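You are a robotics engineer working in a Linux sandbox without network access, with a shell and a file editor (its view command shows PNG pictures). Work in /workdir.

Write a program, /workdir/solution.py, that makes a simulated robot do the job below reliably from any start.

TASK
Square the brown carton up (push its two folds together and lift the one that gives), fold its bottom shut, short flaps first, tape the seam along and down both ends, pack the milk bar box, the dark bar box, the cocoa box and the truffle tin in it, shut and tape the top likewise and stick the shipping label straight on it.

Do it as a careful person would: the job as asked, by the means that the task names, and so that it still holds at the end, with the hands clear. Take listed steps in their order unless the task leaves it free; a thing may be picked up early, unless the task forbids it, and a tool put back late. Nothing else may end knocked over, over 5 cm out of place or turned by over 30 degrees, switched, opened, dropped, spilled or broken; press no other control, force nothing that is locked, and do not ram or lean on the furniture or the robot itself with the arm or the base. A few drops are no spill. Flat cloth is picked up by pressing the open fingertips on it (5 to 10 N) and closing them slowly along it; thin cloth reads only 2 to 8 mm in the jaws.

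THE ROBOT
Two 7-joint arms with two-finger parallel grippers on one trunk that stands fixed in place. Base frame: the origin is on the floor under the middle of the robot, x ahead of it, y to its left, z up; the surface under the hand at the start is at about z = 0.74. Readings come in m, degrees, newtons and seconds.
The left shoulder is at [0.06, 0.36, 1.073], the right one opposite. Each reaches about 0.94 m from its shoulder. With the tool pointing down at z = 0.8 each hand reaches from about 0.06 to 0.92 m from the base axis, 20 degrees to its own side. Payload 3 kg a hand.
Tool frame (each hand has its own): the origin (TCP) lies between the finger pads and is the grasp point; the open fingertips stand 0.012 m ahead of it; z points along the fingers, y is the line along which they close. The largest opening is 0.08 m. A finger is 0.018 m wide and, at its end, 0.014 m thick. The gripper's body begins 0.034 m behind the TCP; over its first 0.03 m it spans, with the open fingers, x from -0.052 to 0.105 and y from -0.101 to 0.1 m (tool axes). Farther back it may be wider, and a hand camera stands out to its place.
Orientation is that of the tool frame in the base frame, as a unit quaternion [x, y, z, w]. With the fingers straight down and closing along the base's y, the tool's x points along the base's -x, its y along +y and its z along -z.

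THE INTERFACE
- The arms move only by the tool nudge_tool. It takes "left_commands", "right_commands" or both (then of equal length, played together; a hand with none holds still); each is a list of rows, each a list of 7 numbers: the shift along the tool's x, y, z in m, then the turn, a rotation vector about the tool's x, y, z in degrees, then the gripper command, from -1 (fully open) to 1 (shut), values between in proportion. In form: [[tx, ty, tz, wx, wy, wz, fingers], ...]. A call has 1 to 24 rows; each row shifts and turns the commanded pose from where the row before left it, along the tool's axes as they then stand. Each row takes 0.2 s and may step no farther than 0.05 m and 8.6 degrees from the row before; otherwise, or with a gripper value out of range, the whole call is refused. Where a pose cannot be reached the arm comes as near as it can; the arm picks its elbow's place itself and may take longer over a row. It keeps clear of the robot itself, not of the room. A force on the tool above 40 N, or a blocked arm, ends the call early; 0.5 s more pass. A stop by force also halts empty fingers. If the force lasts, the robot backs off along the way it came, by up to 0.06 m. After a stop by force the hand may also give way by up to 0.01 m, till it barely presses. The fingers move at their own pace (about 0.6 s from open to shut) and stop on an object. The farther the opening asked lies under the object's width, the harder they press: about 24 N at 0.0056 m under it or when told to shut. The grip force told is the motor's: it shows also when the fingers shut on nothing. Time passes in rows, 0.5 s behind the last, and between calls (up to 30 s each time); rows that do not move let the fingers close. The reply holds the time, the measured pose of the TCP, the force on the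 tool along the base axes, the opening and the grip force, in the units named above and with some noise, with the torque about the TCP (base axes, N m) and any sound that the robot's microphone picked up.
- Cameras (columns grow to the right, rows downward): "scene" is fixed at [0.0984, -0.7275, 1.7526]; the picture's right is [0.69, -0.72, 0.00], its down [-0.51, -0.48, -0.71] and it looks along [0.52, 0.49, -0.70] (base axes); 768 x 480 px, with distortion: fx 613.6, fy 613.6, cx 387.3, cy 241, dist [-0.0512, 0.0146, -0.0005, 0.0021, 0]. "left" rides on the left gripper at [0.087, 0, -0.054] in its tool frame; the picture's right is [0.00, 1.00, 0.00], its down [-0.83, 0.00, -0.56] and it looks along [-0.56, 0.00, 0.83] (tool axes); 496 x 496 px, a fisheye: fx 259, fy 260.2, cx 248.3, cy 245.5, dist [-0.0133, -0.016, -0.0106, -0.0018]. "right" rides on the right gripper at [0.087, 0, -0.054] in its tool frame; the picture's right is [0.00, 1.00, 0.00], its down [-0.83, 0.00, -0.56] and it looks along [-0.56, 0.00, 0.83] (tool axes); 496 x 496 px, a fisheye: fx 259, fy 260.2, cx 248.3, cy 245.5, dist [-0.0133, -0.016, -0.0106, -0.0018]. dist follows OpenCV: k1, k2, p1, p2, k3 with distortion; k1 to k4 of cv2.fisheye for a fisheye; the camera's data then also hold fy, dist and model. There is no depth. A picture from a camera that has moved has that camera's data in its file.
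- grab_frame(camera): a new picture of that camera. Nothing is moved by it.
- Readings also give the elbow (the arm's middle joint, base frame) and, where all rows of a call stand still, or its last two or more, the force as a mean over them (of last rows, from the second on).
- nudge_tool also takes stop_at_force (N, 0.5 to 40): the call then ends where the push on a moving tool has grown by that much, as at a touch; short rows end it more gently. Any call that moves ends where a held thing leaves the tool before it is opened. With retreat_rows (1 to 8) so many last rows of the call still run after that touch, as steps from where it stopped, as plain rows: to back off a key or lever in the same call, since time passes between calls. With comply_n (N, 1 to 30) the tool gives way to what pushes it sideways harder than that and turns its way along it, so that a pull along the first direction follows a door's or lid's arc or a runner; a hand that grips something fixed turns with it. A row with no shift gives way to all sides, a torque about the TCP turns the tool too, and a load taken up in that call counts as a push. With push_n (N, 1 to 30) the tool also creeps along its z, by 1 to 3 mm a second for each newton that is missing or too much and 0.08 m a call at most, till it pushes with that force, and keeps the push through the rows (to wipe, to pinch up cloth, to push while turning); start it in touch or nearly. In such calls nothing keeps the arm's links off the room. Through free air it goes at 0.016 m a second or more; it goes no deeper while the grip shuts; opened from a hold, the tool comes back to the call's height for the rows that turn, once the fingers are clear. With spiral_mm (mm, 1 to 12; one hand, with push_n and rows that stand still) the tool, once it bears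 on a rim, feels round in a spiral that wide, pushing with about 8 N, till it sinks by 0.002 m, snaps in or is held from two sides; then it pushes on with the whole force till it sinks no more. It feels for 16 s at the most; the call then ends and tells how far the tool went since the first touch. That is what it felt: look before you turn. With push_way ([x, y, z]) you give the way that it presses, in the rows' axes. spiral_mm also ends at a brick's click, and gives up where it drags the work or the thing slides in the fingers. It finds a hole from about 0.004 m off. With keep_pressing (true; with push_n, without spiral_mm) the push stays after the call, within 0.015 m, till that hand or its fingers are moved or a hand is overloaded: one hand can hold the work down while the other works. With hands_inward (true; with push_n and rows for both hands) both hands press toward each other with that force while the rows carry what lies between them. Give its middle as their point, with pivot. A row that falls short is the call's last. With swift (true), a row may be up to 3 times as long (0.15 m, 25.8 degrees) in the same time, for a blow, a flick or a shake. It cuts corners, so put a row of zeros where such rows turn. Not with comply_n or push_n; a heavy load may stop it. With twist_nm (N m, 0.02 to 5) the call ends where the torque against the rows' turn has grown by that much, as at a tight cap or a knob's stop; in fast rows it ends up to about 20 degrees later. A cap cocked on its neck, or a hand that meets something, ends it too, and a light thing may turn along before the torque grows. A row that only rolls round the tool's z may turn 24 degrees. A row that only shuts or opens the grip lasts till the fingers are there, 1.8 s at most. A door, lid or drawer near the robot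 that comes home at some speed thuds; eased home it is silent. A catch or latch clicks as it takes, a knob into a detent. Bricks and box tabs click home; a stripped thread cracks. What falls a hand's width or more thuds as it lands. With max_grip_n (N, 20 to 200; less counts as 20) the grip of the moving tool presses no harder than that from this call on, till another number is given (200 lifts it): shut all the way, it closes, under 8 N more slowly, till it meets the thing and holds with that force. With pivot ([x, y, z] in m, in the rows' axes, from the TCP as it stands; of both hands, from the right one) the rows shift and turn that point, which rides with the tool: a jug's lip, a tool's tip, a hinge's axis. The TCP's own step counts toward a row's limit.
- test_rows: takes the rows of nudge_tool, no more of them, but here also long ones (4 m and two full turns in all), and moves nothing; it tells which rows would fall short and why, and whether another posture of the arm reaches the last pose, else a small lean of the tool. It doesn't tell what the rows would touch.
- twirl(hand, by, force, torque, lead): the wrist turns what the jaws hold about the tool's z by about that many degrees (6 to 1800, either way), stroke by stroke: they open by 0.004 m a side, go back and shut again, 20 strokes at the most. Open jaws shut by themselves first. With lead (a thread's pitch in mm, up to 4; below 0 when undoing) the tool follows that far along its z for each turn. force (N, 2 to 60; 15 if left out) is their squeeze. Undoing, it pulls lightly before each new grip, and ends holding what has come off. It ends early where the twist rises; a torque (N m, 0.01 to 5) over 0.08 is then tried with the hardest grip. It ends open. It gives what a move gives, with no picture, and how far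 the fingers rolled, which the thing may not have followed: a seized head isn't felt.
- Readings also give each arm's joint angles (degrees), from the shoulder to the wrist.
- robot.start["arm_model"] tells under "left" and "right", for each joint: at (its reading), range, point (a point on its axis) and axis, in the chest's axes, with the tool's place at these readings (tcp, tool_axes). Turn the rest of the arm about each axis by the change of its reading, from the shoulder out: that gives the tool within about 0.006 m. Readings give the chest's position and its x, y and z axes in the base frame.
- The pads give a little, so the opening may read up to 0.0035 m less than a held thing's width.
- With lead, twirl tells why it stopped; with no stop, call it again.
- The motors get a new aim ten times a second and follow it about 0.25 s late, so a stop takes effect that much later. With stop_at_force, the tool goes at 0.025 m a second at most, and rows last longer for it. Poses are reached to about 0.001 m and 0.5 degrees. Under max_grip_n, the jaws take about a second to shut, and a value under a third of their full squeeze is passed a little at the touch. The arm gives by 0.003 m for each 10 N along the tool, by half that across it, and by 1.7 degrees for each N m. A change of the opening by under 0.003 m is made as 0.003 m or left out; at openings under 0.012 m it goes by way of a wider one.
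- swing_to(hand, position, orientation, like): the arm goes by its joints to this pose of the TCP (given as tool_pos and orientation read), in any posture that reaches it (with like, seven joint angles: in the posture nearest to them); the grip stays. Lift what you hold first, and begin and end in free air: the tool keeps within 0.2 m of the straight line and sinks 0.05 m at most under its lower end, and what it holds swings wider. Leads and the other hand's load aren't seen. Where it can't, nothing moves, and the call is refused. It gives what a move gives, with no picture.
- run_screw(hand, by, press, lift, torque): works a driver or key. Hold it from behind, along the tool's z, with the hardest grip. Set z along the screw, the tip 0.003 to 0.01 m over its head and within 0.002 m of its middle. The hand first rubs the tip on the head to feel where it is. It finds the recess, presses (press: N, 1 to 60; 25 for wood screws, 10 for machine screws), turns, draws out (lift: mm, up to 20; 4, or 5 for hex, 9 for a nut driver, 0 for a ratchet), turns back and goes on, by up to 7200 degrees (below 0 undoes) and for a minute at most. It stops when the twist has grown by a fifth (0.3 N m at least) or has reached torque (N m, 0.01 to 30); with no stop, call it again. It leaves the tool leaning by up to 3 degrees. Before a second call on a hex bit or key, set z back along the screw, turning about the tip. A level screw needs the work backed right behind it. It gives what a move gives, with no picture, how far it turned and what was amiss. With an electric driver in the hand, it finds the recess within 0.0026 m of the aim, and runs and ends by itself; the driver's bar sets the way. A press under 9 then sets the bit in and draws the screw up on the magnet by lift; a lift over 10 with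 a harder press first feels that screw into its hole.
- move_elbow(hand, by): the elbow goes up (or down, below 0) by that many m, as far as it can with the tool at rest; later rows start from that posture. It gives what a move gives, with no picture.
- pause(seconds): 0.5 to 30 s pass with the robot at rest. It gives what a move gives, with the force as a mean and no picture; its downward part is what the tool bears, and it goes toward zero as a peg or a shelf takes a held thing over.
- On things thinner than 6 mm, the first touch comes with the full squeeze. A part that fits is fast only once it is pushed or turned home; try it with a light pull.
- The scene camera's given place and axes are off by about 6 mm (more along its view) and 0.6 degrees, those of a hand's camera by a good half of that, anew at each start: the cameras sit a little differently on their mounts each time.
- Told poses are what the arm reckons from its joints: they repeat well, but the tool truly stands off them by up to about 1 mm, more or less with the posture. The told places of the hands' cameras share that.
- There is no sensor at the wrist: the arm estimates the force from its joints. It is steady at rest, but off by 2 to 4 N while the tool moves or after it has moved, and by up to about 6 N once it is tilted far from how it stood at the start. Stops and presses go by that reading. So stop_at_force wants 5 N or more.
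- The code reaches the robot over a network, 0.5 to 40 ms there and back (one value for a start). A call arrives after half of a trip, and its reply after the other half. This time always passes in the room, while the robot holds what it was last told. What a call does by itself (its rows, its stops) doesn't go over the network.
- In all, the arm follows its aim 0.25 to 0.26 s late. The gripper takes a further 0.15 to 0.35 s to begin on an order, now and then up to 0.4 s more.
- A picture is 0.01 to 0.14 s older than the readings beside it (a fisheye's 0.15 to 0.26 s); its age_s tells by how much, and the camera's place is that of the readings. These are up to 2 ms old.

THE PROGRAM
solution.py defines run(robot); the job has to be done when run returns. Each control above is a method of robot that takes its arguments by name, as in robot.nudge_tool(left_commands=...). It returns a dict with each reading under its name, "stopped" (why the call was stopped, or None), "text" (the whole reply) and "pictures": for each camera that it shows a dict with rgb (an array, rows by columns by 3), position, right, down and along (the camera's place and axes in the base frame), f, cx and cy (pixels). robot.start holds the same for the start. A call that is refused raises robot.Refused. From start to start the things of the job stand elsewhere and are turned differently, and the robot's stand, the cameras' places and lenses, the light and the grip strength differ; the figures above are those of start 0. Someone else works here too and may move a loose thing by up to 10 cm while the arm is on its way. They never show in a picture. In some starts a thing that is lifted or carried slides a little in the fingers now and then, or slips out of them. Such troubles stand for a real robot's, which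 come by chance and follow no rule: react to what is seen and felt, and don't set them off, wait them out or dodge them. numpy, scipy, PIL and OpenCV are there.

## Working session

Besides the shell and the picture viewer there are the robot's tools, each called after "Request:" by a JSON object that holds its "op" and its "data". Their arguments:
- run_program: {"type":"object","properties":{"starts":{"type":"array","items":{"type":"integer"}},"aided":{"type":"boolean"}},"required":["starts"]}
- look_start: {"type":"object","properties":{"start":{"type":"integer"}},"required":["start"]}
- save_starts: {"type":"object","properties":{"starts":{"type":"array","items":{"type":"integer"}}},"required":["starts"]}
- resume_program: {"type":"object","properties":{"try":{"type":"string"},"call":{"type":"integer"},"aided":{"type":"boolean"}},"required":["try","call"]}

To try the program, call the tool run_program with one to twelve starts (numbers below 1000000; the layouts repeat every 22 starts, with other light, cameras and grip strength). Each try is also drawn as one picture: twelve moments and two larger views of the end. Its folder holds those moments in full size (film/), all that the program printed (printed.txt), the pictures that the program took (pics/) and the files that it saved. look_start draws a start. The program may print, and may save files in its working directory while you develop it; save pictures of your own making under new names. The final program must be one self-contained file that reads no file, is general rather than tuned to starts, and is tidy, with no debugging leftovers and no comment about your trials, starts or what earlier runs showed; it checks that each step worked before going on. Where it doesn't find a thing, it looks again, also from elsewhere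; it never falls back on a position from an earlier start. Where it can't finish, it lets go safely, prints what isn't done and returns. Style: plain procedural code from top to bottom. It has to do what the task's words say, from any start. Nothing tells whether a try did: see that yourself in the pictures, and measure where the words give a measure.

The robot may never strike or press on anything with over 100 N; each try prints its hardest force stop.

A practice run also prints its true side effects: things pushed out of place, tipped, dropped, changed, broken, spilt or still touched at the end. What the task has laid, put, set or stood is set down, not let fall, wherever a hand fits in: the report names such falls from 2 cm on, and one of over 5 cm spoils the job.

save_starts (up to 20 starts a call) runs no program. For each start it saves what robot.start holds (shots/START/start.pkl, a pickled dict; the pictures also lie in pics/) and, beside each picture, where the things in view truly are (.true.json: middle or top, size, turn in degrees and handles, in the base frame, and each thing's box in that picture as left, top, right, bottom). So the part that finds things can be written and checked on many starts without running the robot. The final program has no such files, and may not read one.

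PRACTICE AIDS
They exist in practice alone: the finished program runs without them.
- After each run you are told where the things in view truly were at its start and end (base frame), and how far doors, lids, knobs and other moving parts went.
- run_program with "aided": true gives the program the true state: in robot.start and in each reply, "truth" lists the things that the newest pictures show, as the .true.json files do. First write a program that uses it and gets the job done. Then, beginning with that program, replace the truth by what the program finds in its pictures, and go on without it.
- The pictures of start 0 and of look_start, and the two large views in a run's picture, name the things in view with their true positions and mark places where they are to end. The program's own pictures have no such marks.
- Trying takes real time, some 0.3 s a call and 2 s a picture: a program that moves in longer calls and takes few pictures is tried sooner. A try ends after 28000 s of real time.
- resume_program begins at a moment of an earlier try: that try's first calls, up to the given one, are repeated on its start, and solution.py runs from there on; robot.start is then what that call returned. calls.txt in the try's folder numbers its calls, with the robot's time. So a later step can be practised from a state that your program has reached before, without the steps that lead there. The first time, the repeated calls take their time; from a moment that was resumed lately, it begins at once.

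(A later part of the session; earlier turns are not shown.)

View /workdir/pics/m.png

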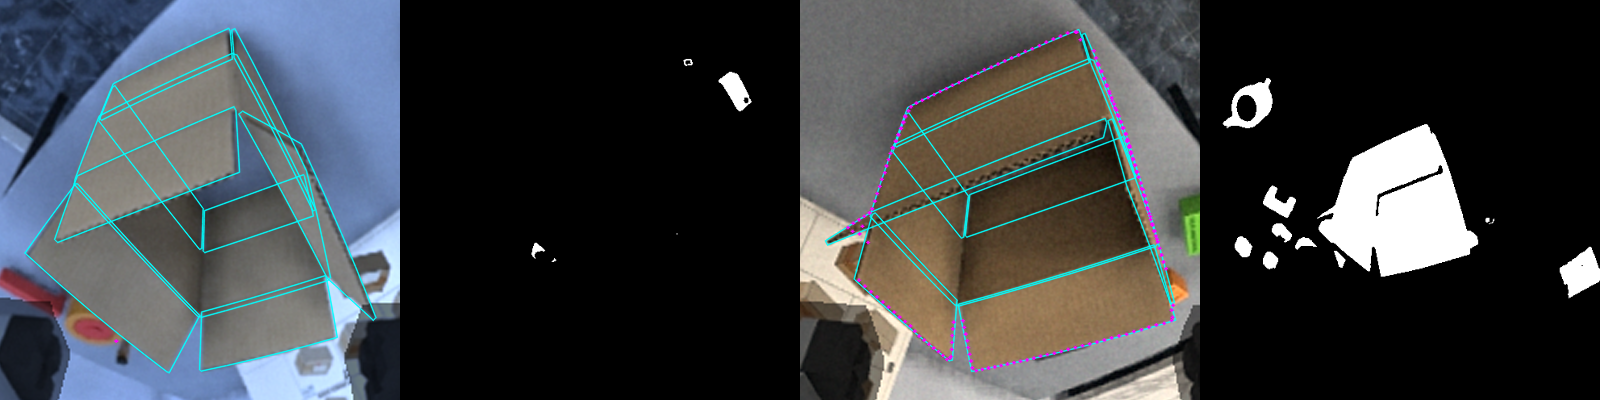

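```bash
cd /workdir; wc -l src/*.py
```

```text
  235 src/core.py
   45 src/devlog.py
   43 src/devrun.py
   48 src/devvision.py
   55 src/dry.py
 1009 src/job.py
   14 src/mk.py
   67 src/truthfind.py
  403 src/vision.py
   27 src/x1.py
   33 src/x2.py
   13 src/x3.py
   21 src/x4.py
 2013 total
```

```bash
cd /workdir; cat src/core.py
```

```text
"""Erect a flat carton, tape its bottom, pack four goods, tape its top and label it."""
import math
import re

import cv2
import numpy as np
from scipy.ndimage import map_coordinates
from scipy.optimize import least_squares
from scipy.spatial.transform import Rotation

X, Y, Z = np.eye(3)
HANDS = ('left', 'right')
TABLE = 0.74
S = {}  # what is known of the robot and of the things on the table


class Trouble(Exception):
    """A step did not go as planned."""


def expect(condition, complaint):
    if not condition:
        raise Trouble(complaint)


# ---------------------------------------------------------------- poses: (place, axes)

def vec(*a):
    return np.array(a, float)


def unit(v):
    return v / np.linalg.norm(v, axis=-1, keepdims=True)


def sin(deg):
    return math.sin(math.radians(deg))


def cos(deg):
    return math.cos(math.radians(deg))


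def rot(axis, deg):
    K = np.array([[0, -axis[2], axis[1]], [axis[2], 0, -axis[0]], [-axis[1], axis[0], 0]])
    return np.eye(3) + sin(deg) * K + (1 - cos(deg)) * K @ K


def turn_between(A, B):
    """Rotation vector in degrees, in A's axes, that turns A into B."""
    return np.degrees(Rotation.from_matrix(A.T @ B).as_rotvec())


def axes(z, y):
    z = unit(z)
    y = unit(y - z * (y @ z))
    return np.column_stack([np.cross(y, z), y, z])


def on(frame, pose):
    return frame[0] + frame[1] @ pose[0], frame[1] @ pose[1]


def shifted(pose, by):
    return pose[0] + by, pose[1]


def backed(pose, by):
    return shifted(pose, -by * pose[1][:, 2])


def at_height(pose, z):
    return vec(pose[0][0], pose[0][1], z), pose[1]


def upright(place, z=TABLE):
    """The frame of a thing at place = (x, y, yaw)."""
    return vec(place[0], place[1], z), rot(Z, place[2])


def blend(a, b, k):
    turn = Rotation.from_rotvec(np.radians(turn_between(a[1], b[1])) * k).as_matrix()
    return a[0] + (b[0] - a[0]) * k, a[1] @ turn


def span(a, b, step):
    return np.linspace(a, b, math.ceil(abs(b - a) / step) + 1)


# ---------------------------------------------------------------- the arms' kinematics

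def forward(hand, q):
    """The tool's pose, and the joints' points and axes, at the joint angles q."""
    model = S['model'][hand]
    R, t, points, lines = np.eye(3), S['chest'], [], []
    for angle, point, axis in zip(q - model['at'], model['point'], unit(model['axis'])):
        points.append(R @ point + t)
        lines.append(R @ axis)
        turn = rot(axis, angle)
        t, R = t + R @ (point - turn @ point), R @ turn
    return (R @ model['tcp'] + t, R @ model['tool_axes'].T), np.array(points), np.array(lines)


def solve(hand, pose, seed, spare=1.0):
    """Joint angles near the seed that reach the pose with room to spare, or None."""
    low, high = S['model'][hand]['range'].T + spare * np.array([(5, 5, 5, 26, 5, 5, 28), (-5, -5, -5, -6, -5, -5, -22)])
    q = np.clip(seed, low, high)
    for _ in range(40):
        (p, R), points, lines = forward(hand, q)
        miss = np.r_[pose[0] - p, 0.3 * Rotation.from_matrix(pose[1] @ R.T).as_rotvec()]
        if np.linalg.norm(miss) < 5e-4:
            return q
        J = np.vstack([np.cross(lines, p - points).T, 0.3 * lines.T])
        for _ in range(2):
            dq = np.degrees(J.T @ np.linalg.solve(J @ J.T + 2e-4 * np.eye(6), miss))
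            J = J * ~((dq < 0) & (q <= low) | (dq > 0) & (q >= high))
        q = np.clip(q + dq * min(1, 20 / (np.abs(dq).max() + 1e-9)), low, high)
    return None


def natural(hand, pose):
    """A first guess at the joint angles for a hand that points roughly down."""
    mirror = 1 if hand == 'left' else -1
    reach = pose[0] - S['chest'] - S['model'][hand]['point'][0]
    bearing = mirror * math.degrees(math.atan2(reach[1], reach[0]))
    roll = mirror * math.degrees(math.atan2(-pose[1][1, 0], -pose[1][0, 0])) - bearing
    return vec(-bearing, 30, 0, 100, 0, 55, (roll + 225) % 360 - 225)


def posture(hand, pose, spare=1.0):
    return solve(hand, pose, natural(hand, pose), spare)


# ---------------------------------------------------------------- moving

def call(name, **arguments):
    """Use one of the robot's controls and note what it tells."""
    try:
        reply = getattr(S['robot'], name)(**arguments)
    except S['robot'].Refused as refusal:
        raise Trouble('%s was refused: %s' % (name, refusal))
    note(reply)
    return reply


def note(reply):
    S['heard'] += ' '.join(re.findall(r'heard:.*', reply['text']))
    if 'left_tool_pos' in reply:
        S['reply'] = reply
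        for hand in HANDS:
            S['at'][hand] = vec(*reply[hand + '_tool_pos']), Rotation.from_quat(reply[hand + '_orientation']).as_matrix()
    log_reply(reply)  # DEV


def reading(hand, name):
    return np.array(S['reply']['%s_%s' % (hand, name)])


def go(left=None, right=None, step=0.045, turn=8.0, touch=None):
    """Lead the hands through their lists of poses, in step with each other.

    With touch (N) the move ends at such a contact; the result tells whether it ran to its end."""
    ways = {hand: [S['aim'][hand]] + list(way) for hand, way in zip(HANDS, (left, right)) if way}
    stations = []
    for leg in zip(*[zip(way, way[1:]) for way in ways.values()]):
        count = max(max(np.linalg.norm(b[0] - a[0]) / step, np.linalg.norm(turn_between(a[1], b[1])) / turn) for a, b in leg)
        count = max(1, math.ceil(count - 1e-6))
        stations += [{hand: blend(a, b, (i + 1) / count) for hand, (a, b) in zip(ways, leg)} for i in range(count)]
    while stations:
        rows = {}
        for hand in ways:
            poses = [S['aim'][hand]] + [station[hand] for station in stations[:24]]
            jaws = float(np.clip(1 - S['jaws'][hand] / 0.04, -1, 1))
            rows[hand + '_commands'] = [[*map(float, a[1].T @ (b[0] - a[0])), *map(float, turn_between(a[1], b[1])), jaws]
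                                        for a, b in zip(poses, poses[1:])]
        reply = call('nudge_tool', **rows, **({'stop_at_force': touch} if touch else {}))
        short = re.search(r'out of reach.*?row (\d+)', reply['text'])
        if not reply['stopped'] and not short:
            S['aim'].update(stations[:24][-1])
            stations = stations[24:]
            continue
        S['aim'].update({hand: S['at'][hand] for hand in ways})
        if reply['stopped']:
            expect(touch and 'as was asked' in reply['stopped'], 'a move was stopped: %s' % reply['stopped'])
            return False
        row = int(short.group(1))
        expect(all(np.linalg.norm(stations[row - 1][hand][0] - S['at'][hand][0]) < 0.012 for hand in ways), 'a pose is out of reach')
        rest = {hand: [station[hand] for station in stations[row:]] for hand in ways}
        return go(**rest, step=step, turn=turn, touch=touch) if stations[row:] else True
    return True


def go_one(hand, *way, **options):
    return go(**{hand: way}, **options)


def go_both(*pairs, **options):
    return go([pair[0] for pair in pairs], [pair[1] for pair in pairs], **options)


def set_jaws(**openings):
    """Open or shut the named hands' jaws where they stand."""
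    S['jaws'].update(openings)
    go(**{hand: [S['aim'][hand]] * 4 for hand in openings})


def settle(hand):
    """In free air: make up for what the hand stands off the pose that it was led to."""
    pose, S['aim'][hand] = S['aim'][hand], S['at'][hand]
    if np.linalg.norm(pose[0] - S['at'][hand][0]) > 0.001 or np.linalg.norm(turn_between(pose[1], S['at'][hand][1])) > 0.4:
        go_one(hand, pose)


def travel(hand, pose, like=None):
    """Go straight through free air to a pose, turning the way round that the wrist allows."""
    goal = posture(hand, pose, 0.4) if like is None else solve(hand, pose, vec(*like), 0.4)
    expect(goal is not None, 'the %s arm cannot reach a pose' % hand)
    q, p = reading(hand, 'joint angles'), S['aim'][hand][0]
    shares = np.linspace(0, 1, 2 + int(np.abs(goal - q).max() / 20))[1:-1]
    go_one(hand, *[(p + (pose[0] - p) * k, forward(hand, q + (goal - q) * k)[0][1]) for k in shares], pose)
    if np.abs(goal - reading(hand, 'joint angles')).max() > (25 if like else 50):
        log('swing', hand, pose[0], reading(hand, 'joint angles').astype(int), goal.astype(int))  # DEV
        reply = call('swing_to', hand=hand, position=pose[0].tolist(), like=goal.tolist(),
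                     orientation=Rotation.from_matrix(pose[1]).as_quat().tolist())
        S['aim'][hand] = S['at'][hand]
        expect(not reply['stopped'], 'a swing was stopped: %s' % reply['stopped'])
    S['aim'][hand] = S['at'][hand]


def camera_pose(target, bearing, tilt, distance):
    """The tool's pose that has its camera look at the target along a bearing, tilted up from straight down."""
    level = rot(Z, bearing)
    along = level @ vec(sin(tilt), 0, -cos(tilt))
    R = axes(along, level @ Y) @ axes(vec(-0.56, 0, 0.83), Y).T
    return target - along * distance - R @ vec(0.087, 0, -0.054), R
```

```bash
cd /workdir; cat src/vision.py
```

```text
# ---------------------------------------------------------------- pictures

# A colour's hue and its spread in degrees, its least saturation, and a mix of red, green and blue that shows its edges.
TINTS = {'board': (60, 28, 0.2, (1, 0, -1)), 'orange': (55, 22, 0.55, (1, 0, -1)), 'green': (116, 25, 0.45, (0, 1, -1)),
         'blue': (-95, 35, 0.25, (-0.5, -0.5, 1)), 'red': (0, 24, 0.45, (1, -0.5, -0.5))}


def grid(*ranges):
    return np.stack(np.meshgrid(*ranges, indexing='ij'), -1).reshape(-1, len(ranges))


def placed(frame, points):
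    return points @ frame[1].T + frame[0]


def brick(low, high):
    return grid(*zip(low, high))


def drum(x, y, radius, low, high):
    return np.array([(x + radius * cos(a), y + radius * sin(a), z) for a in range(0, 360, 18) for z in (low, high)])


def eye(view):
    """The camera's true pose: the told one, corrected for how it sits on its mount."""
    return on(view['pose'], S['mounts'][view['hand']])


def project(view, points):
    p, R = eye(view)
    d = (points - p) @ R
    radius = np.hypot(d[..., 0], d[..., 1]) + 1e-9
    angle = np.minimum(np.arctan2(radius, d[..., 2]), 1.3)
    scale = angle * np.polyval([*view['dist'][::-1], 1], angle ** 2) / radius
    return d[..., :2] * scale[..., None] * view['focus'] + view['centre']


def sample(image, pixels):
    return map_coordinates(image, [pixels[..., 1], pixels[..., 0]], order=1)


def rim(view, solid):
    """The corners, in order, that make up a convex solid's outline."""
    p = eye(view)[0]
    along = unit(solid.mean(0) - p)
    d = (solid - p) @ axes(along, np.cross(along, vec(0.3, 0.5, 0.81)))
    return cv2.convexHull((1000 * d[:, :2] / np.maximum(d[:, 2:], 0.005)).astype(np.float32), returnPoints=False)[:, 0]


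def paint(view, solids):
    image = np.zeros(view['rgb'].shape[:2], np.uint8)
    for solid in solids:
        loop = solid[rim(view, solid)]
        loop = loop[:, None] + (np.roll(loop, -1, 0) - loop)[:, None] * np.linspace(0, 0.8, 5)[:, None]
        cv2.fillPoly(image, [np.round(project(view, loop.reshape(-1, 3)) * 16).astype(np.int32)], 1, shift=4)
    return image.astype(np.float32)


def make_view(hand, shot, tool, opening):
    """A picture with its colours set against the table's grey and the hand's own parts masked."""
    rgb = shot['rgb'].astype(np.float32)
    view = {'hand': hand, 'rgb': rgb, 'focus': vec(shot['f'], shot['fy']), 'centre': vec(shot['cx'], shot['cy']), 'dist': shot['dist'],
            'pose': (vec(*shot['position']), np.column_stack([shot['right'], shot['down'], shot['along']])), 'tool': tool, 'tints': {}}
    own = [brick((-0.02, -0.101, -0.06), (0.02, 0.101, -0.033))]
    for side in (1, -1):
        inner = side * (opening / 2 - 0.001)
        own += [np.vstack([brick((-0.01, inner, -0.008), (0.01, inner + side * 0.016, 0.013)),
                           brick((-0.011, inner + side * 0.008, -0.034), (0.011, inner + side * 0.028, -0.02))])]
    rows, columns = np.indices(rgb.shape[:2])
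    lit = np.hypot(columns - shot['cx'], rows - shot['cy']) < 1.03 * shot['f']
    hidden = cv2.dilate(paint(view, [placed(tool, solid) for solid in own]), np.ones((5, 5)))
    view['free'] = (lit & (hidden == 0) & (np.cumsum(hidden, 0) < 60)).astype(np.float32)
    pixels = project(view, grid(span(0.6, 0.95, 0.01), span(-0.8, 0.25, 0.01), [TABLE]))
    table = np.column_stack([sample(rgb[..., i], pixels) for i in range(3)])[sample(view['free'], pixels) > 0.9] + 1
    chroma = -np.diff(np.log(table))
    centre = np.zeros(2)
    for limit in (0.3, 0.12, 0.06):
        near = np.linalg.norm(chroma - centre, axis=1)
        near = near <= max(limit, np.quantile(near, 0.1))
        centre = np.median(chroma[near], 0)
    view['rgb'] = rgb / (np.median(table[near, 1]) * np.exp(vec(centre[0], 0, -centre[1]))).astype(np.float32)
    return view


def picture(hand):
    call('pause', seconds=0.5)
    shot = call('grab_frame', camera=hand)['pictures'][hand]
    keep_shot(hand, shot)  # DEV
    return make_view(hand, shot, S['at'][hand], float(reading(hand, 'finger_gap')))


def tinted(view, tint):
    """Where a view has this colour, and a signal whose steepest fall marks the colour's edge."""
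    if tint not in view['tints']:
        rgb = cv2.GaussianBlur(view['rgb'], (0, 0), 0.8)
        if tint == 'white':
            signal = cv2.morphologyEx(rgb.min(2), cv2.MORPH_CLOSE, np.ones((7, 7)))
            mask = signal > 1.3
        else:
            hue, spread, least, mix = TINTS[tint]
            a, b = np.moveaxis(-np.diff(np.log(rgb + 0.05)), 2, 0)
            mask = (np.hypot(a, b) > least) & (a * cos(hue) + b * sin(hue) > np.hypot(a, b) * cos(spread))
            signal = rgb @ np.float32(mix)
        view['tints'][tint] = mask * view['free'], signal
    return view['tints'][tint]


# ---------------------------------------------------------------- fitting shapes to pictures

def match_edges(view, tint, solids, reach):
    """Points on the solids' common outline, each with its normal and the colour's edge that lies on it, if any."""
    ends, shares, first = [], [], 0
    corners = np.vstack(solids)
    pixels = project(view, corners)
    zoom = max(1, 0.35 / np.linalg.norm(corners.mean(0) - view['pose'][0]))
    for solid in solids:
        loop = first + rim(view, solid)
        for i, j in zip(loop, np.roll(loop, -1)):
            count = int(np.linalg.norm(pixels[i] - pixels[j]) / (4 * zoom) + 0.6)
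            ends += [(i, j)] * count
            shares += [(k + 0.5) / count for k in range(count)]
        first += len(solid)
    mix = np.zeros((len(ends), len(corners)))
    ends, shares = np.array(ends, int).reshape(-1, 2), np.array(shares)
    mix[np.arange(len(ends))[:, None], ends] = np.column_stack([1 - shares, shares])
    at = project(view, mix @ corners)
    along = unit(project(view, mix @ corners + 0.01 * (corners[ends[:, 1]] - corners[ends[:, 0]])) - at + 1e-9)
    normal = zoom * np.column_stack([along[:, 1], -along[:, 0]])
    shown = (sample(paint(view, solids), at + 2.5 * normal) < 0.3) & (
        sample(view['free'], at[:, None] + vec(-3, 3)[:, None] * normal[:, None]).min(1) > 0.9)
    mix, at, normal = mix[shown], at[shown], normal[shown]
    steps = np.arange(-reach - 4, reach + 4.1, 0.5)
    mask, signal = (sample(image, at[:, None] + steps[:, None] * normal[:, None]) for image in tinted(view, tint))
    fall = np.maximum(signal[:, :-4] - signal[:, 4:], 0)
    merit = fall[:, 6:-6] * (mask[:, 4:-12] + mask[:, 7:-9] > 0.8) * (mask[:, 16:] < 0.5) / (1 + (steps[8:-8] / reach) ** 2)
    window = merit.argmax(1)[:, None] + 6 + np.arange(-3, 4)
    weights = np.take_along_axis(fall, window, 1) ** 2 + 1e-9
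    offset = (weights * steps[window + 2]).sum(1) / weights.sum(1)
    found = merit.max(1, initial=0) > 0.025
    return mix[found], normal[found] / zoom ** 2, (at + offset[:, None] * normal)[found], len(at)


def edge_misses(views, solids, matches):
    """How many pixels the outline lies off its edges, but for what a blurred lens adds all round."""
    corners = np.vstack(solids)
    misses = np.concatenate([((project(view, mix @ corners) - target) * normal).sum(1)
                             for view, (mix, normal, target, _) in zip(views, matches)])
    return misses - 0.7 * np.clip(misses, -2, 2).sum() / max(len(misses), 1)


def fit(views, tint, shape, start, slack, reaches=(10, 5, 3)):
    """Adjust a shape's parameters until its outline lies on the colour's edges; also returns the share that does."""
    x = start
    for reach in reaches:
        matches = [match_edges(view, tint, shape(x), reach) for view in views]
        x = least_squares(lambda x: np.r_[edge_misses(views, shape(x), matches), (x - start) / slack], x, x_scale=slack,
                          f_scale=reach / 4, loss='soft_l1' if reach > 3 else 'cauchy', xtol=1e-5, ftol=1e-4).x
    return x, (np.abs(edge_misses(views, shape(x), matches)) < 1.5).sum() / max(12, sum(match[3] for match in matches))


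def share(views, tint, points):
    """The share of the points, in their last axis, that show the colour."""
    seen = coloured = 0
    for view in views:
        pixels = project(view, points)
        seen = seen + sample(view['free'], pixels).sum(-1)
        coloured = coloured + sample(tinted(view, tint)[0], pixels).sum(-1)
    return coloured / np.maximum(seen, 0.3 * points.shape[-2])


def filled(views, tint, solid):
    """How much of a solid shows the colour, in the view that has most of it."""
    return max(sample(tinted(view, tint)[0], project(view, 0.7 * solid + 0.3 * solid.mean(0))).mean() for view in views)


def search(views, tint, solids, places):
    """Of the places (x, y, yaw), those where the solids best fill, and do not exceed, a patch of the colour."""
    def scores(points, places):
        turn = np.exp(1j * np.radians(places[:, 2:])) * (points[:, 0] + 1j * points[:, 1])
        world = np.stack([turn.real + places[:, :1], turn.imag + places[:, 1:2], np.broadcast_to(points[:, 2], turn.shape)], -1)
        return share(views, tint, world)

    dice, corners = np.random.default_rng(0), np.vstack(solids)
    inner = np.array([dice.dirichlet(np.full(len(solid), 1.5 / len(solid))) @ solid for solid in solids * 60][:60])
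    ways = np.array([vec(cos(a), sin(a), 0) for a in range(0, 3600, 137)])
    loop = corners[cv2.convexHull(np.float32(1000 * corners[:, :2]), returnPoints=False)[:, 0]]
    loop = np.vstack([loop + (np.roll(loop, 1, 0) - loop) * k for k in (0, 0.25, 0.5, 0.75)])
    outward = unit((loop - corners.mean(0)) * vec(1, 1, 0))
    outer = (loop + 0.022 * outward)[(ways @ outward.T).argmax(1)]
    for count in (8, 60):
        places = places[np.argsort(0.6 * scores(outer[:count], places) - scores(inner[:count], places))[:1500]]
    ranked, best = places, []
    while len(ranked) and len(best) < 4:
        best.append(ranked[0])
        ranked = ranked[(np.abs(ranked - ranked[0]) > (0.025, 0.025, 25)).any(1)]
    return best


def locate(views, tint, shape, guess, places, rest=(), slack=()):
    """Fit a shape at its guessed place, else wherever its colour shows among the places.

    Its parameters are its place and then the rest, each of which may be off by about its slack.
    Returns them, or None if it is not seen, and the share of its outline that is."""
    slack = np.r_[0.02, 0.02, 12, slack]
    best = (None, 0) if guess is None else fit(views, tint, shape, np.r_[guess, rest], slack)
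    if best[1] < 0.75:
        for place in search(views, tint, shape(np.r_[0, 0, 0, rest]), places):
            best = max(best, fit(views, tint, shape, np.r_[place, rest], slack, (10, 8, 5, 3)), key=lambda result: result[1])
            if best[1] > 0.75:
                break
    S['support'] = best[1]  # DEV
    return best if best[1] > 0.45 else (None, 0)


# ---------------------------------------------------------------- what the things look like

SIDES = (-X, X, Y, -Y)


def flap_solid(side, a, angle, end=1):
    """A flap of the carton, opened to the angle a, on the wall at that side and on its upper (1) or lower (-1) end."""
    cross = vec(cos(a), sin(a), 0)
    if side[0]:
        out = side[0] * vec(sin(a), -cos(a), 0)
        root, half = side * 0.11 + 0.0018 * out + end * 0.047 * Z, 0.0735 * cross
    else:
        out = side
        root, half = side[1] * 0.075 * cross + 0.0018 * out + end * 0.051 * Z, 0.109 * X
    along, normal = end * cos(angle) * Z - sin(angle) * out, cos(angle) * out + end * sin(angle) * Z
    return root + brick((-1, 0, -0.0018), (1, 0.075, 0.0018)) @ np.array([half, along, normal])


def carton_solids(frame, a, upper, lower):
    """The walls as one solid, and the flaps at both ends."""
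    cross, out = vec(cos(a), sin(a), 0), vec(sin(a), -cos(a), 0)
    walls = [u * 0.11 * X + v * 0.075 * cross + w * Z + 0.0036 * skin
             for u, v, w in grid((1, -1), (1, -1), (0.0515, -0.0515)) for skin in (v * Y, u * out)]
    flaps = [flap_solid(side, a, angle, end) for end, angles in ((1, upper), (-1, lower)) for side, angle in zip(SIDES, angles)]
    return [placed(frame, solid) for solid in [np.array(walls)] + flaps]


def lying_shape(x):
    return carton_solids(lying_frame(x[:3], x[3]), x[3], np.zeros(4), np.zeros(4))


def good_shape(name):
    half = half_size(name)
    solid = drum(0, 0, half[0], 0.008, half[2] - 0.001) if 'tin' in name else brick(-half, half)
    return lambda x: [placed(upright(x, TABLE + half[2]), solid)]


def gun_handle():
    return np.vstack([brick((-0.153, -0.024, -0.014), (-0.025, -0.008, 0.014)), brick((-0.15, -0.027, -0.014), (-0.028, -0.005, 0.014)),
                      brick((-0.15, -0.024, -0.017), (-0.028, -0.008, 0.017))])


def gun_shape(face):
    """Its red parts: the handle, and as much of the roll's hub as shows with this face up."""
    handle, hub = gun_handle(), drum(0.038, 0.01, 0.0345, 0.024 * face, 0.026 * face)
    solids = (handle, hub) if face > 0 else (np.minimum(handle, (-0.036, 1, 1)), np.maximum(hub[hub[:, 1] > 0.02], (-1, 0.022, -1)))
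    return lambda x: [placed(gun_frame(x, face), solid) for solid in solids]


def label_shape(height):
    return lambda x: [placed(upright(x, height), brick((-0.057, -0.038, 0), (0.057, 0.038, 0.0002)))]


def box_shape(floored):
    return lambda x: carton_solids(upright(x, TABLE + centre_height(floored)), x[3], x[4:], np.full(4, 90 * floored))


# ---------------------------------------------------------------- finding the things

def find_pads(views):
    """The middles of the two black finger pads, which stay dark whatever lies behind them in the views."""
    brightest = cv2.GaussianBlur(np.max([view['rgb'].mean(2) for view in views], 0), (0, 0), 1)
    _, _, sizes, middles = cv2.connectedComponentsWithStats((brightest < 0.75).astype(np.uint8))
    middles = middles[(sizes[:, 4] > 1000) & (sizes[:, 4] < 2100)]
    pads = placed(views[0]['tool'], np.array([(0, 0.0442, 0.003), (0, -0.0442, 0.003)]))
    return [(pad, middle) for pad in pads for middle in middles if np.linalg.norm(project(views[0], pad) - middle) < 30]


def calibrate(views, things):
    """Find how a camera sits on its mount, from its finger pads and from things (tint, shape, place) seen in its views."""
    def misses(x):
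        S['mounts'][views[0]['hand']] = x[:3], Rotation.from_rotvec(x[3:6]).as_matrix()
        errors = [0.5 * (x - start) / slack] + [0.5 * (project(views[0], pad) - middle) for pad, middle in pads] * 50
        for (_, shape, _), place, matched in zip(things, x[6:].reshape(-1, 3), matches):
            errors.append(edge_misses(views, shape(place), matched))
        return np.concatenate(errors)

    pads, things = find_pads(views), [thing for thing in things if thing[2] is not None]
    x = start = np.concatenate([np.zeros(6)] + [place for _, _, place in things])
    slack = np.r_[0.0025, 0.0025, 0.003, 0.006, 0.006, 0.006, np.tile((0.02, 0.02, 12), len(things))]
    for reach in (5, 3):
        matches = [[match_edges(view, tint, shape(place), reach) for view in views]
                   for (tint, shape, _), place in zip(things, x[6:].reshape(-1, 3))]
        x = least_squares(misses, x, x_scale=slack, loss='soft_l1', f_scale=0.7, ftol=1e-4).x
        misses(x)
    log('mount', views[0]['hand'], (x[:6] * [1e3, 1e3, 1e3, 57.3, 57.3, 57.3]).round(1), len(pads), len(things))  # DEV


def find_edges(views):
    """The table's near edge (x) and its left one (y): where other greys than its own begin."""
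    def edge(steps, points):
        other = seen = 0
        for view in views:
            pixels = project(view, points)
            rgb, free = np.stack([sample(view['rgb'][..., i], pixels) for i in range(3)]), sample(view['free'], pixels)
            other = other + (free * (np.abs(rgb.mean(0) - 1.05) > 0.35) * (np.ptp(rgb, axis=0) < 0.25)).sum(1)
            seen = seen + free.sum(1)
        return steps[np.cumprod(other < 0.65 * seen)[1:].sum()]

    xs, ys = span(0.66, 0.45, 0.004), span(0.15, 0.55, 0.004)
    return (edge(xs, grid(xs, span(-0.1, 0.25, 0.01), [TABLE]).reshape(len(xs), -1, 3)),
            edge(ys, grid(span(0.6, 0.98, 0.01), ys, [TABLE]).reshape(-1, len(ys), 3).swapaxes(0, 1)))


def places_in(xs, ys, yaws):
    return grid(span(*xs, 0.015), span(*ys, 0.015), yaws)


def find_lying(views, place, a):
    """The place of the carton that lies on a wall, and the angle to which it is opened."""
    x = locate(views, 'board', lying_shape, place, places_in((0.55, 0.92), (-0.42, 0.1), span(-60, 68, 8)), a, 6)[0]
    return None if x is None else (x[:3], x[3])


def likely_flaps(views, shape, x):
    """The flaps' angles that best explain the carton's colour in the views."""
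    x, angles = x.copy(), span(-90, 90, 8)
    for i in range(4, 8):
        scores = -4 * np.abs(angles - x[i])
        trials = [shape(np.r_[x[:i], angle, x[i + 1:]]) for angle in angles]
        for view in views:
            gain = (2 * tinted(view, 'board')[0] - view['free']) * (1 - paint(view, trials[0][:i - 3] + trials[0][i - 2:]))
            scores = scores + [(gain * paint(view, [solids[i - 3]])).sum() for solids in trials]
        if abs(angles[scores.argmax()] - x[i]) > 10:
            x[i] = angles[scores.argmax()]
    return x[4:]


def find_box(views, box):
    """The standing carton's place, skew and flaps, from what they are expected to be."""
    shape, slack = box_shape(box['floored']), vec(3, 6, 6, 6, 6)
    places = places_in((0.52, 0.88), (-0.4, 0.02), box['place'][2] + span(-60, 60, 10))
    x = np.r_[box['place'], box['a'], box['flaps']]
    for _ in range(2):
        found = locate(views, 'board', shape, x[:3], places, x[3:], slack)[0]
        x = x if found is None else found
        flaps = likely_flaps(views, shape, x)
        if (flaps == x[4:]).all():
            break
        x[4:] = flaps
    return None if found is None else dict(box, place=x[:3], a=x[3], flaps=x[4:])


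def find_good(views, name, guess=None):
    yaws = [0] if 'tin' in name else range(0, 180, 15)
    return locate(views, GOOD_TINTS[name], good_shape(name), guess, places_in((0.52, 1.0), (-0.25, 0.48), yaws))[0]


def find_gun(views, guess=None):
    """The gun's place, and its face: 1 where it lies on its side plate, -1 where that is on top."""
    places, best = places_in((0.55, 1.0), (-0.95, 0.05), range(-180, 180, 6)), (None, 0.62)
    for face in (guess[1], -guess[1]) if guess else (1, -1):
        place, support = locate(views, 'red', gun_shape(face), guess and guess[0], places)
        if place is not None:
            support *= min(0.8, *[filled(views, 'red', solid) for solid in gun_shape(face)(place)]) / 0.8
        log('   face', face, place, '%.2f' % support) if support < 0.8 else 0  # DEV
        best = max(best, ((place, face), support), key=lambda result: result[1])
        S['support'] = best[1]  # DEV
        if support > 0.8:
            break
    return best[0]


def find_label(views, guess=None):
    return locate(views, 'white', label_shape(TABLE + 0.075), guess, places_in((0.74, 1.0), (-0.15, 0.35), range(-60, 61, 10)))[0]


def find_stuck_label(views, guess):
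    places = places_in(guess[0] + vec(-0.09, 0.09), guess[1] + vec(-0.09, 0.09), range(-90, 90, 10))
    return locate(views, 'white', label_shape(TABLE + 0.105), guess, places)[0]


def share_inside(view, name):
    """The share of the carton's inside that shows a good's colour."""
    points = grid(span(-0.1, 0.1, 0.005), span(-0.065, 0.065, 0.005), [0.0])
    return share([view], GOOD_TINTS[name], placed(box_frame(), points))


def bare_stretches(view):
    """The stretches of the seam and the near wall whose colour is no deeper than that of the board beside them."""
    def depth(across):
        pixels = project(view, placed(box_frame(), spots[:, None] + across[:, None] * Y))
        red, blue = (sample(view['rgb'][..., i], pixels).mean(1) + 0.05 for i in (0, 2))
        return np.log(red / blue)

    spots = np.array([(SEAM * (5.5 - i) / 12, 0, 0.0528) for i in range(12)] + [(-0.114, 0, 0.042 - 0.018 * i) for i in range(3)])
    return set(3 + np.flatnonzero(depth(span(-0.014, 0.014, 0.004)) - depth(span(0.036, 0.06, 0.004)) < 0.28))
```

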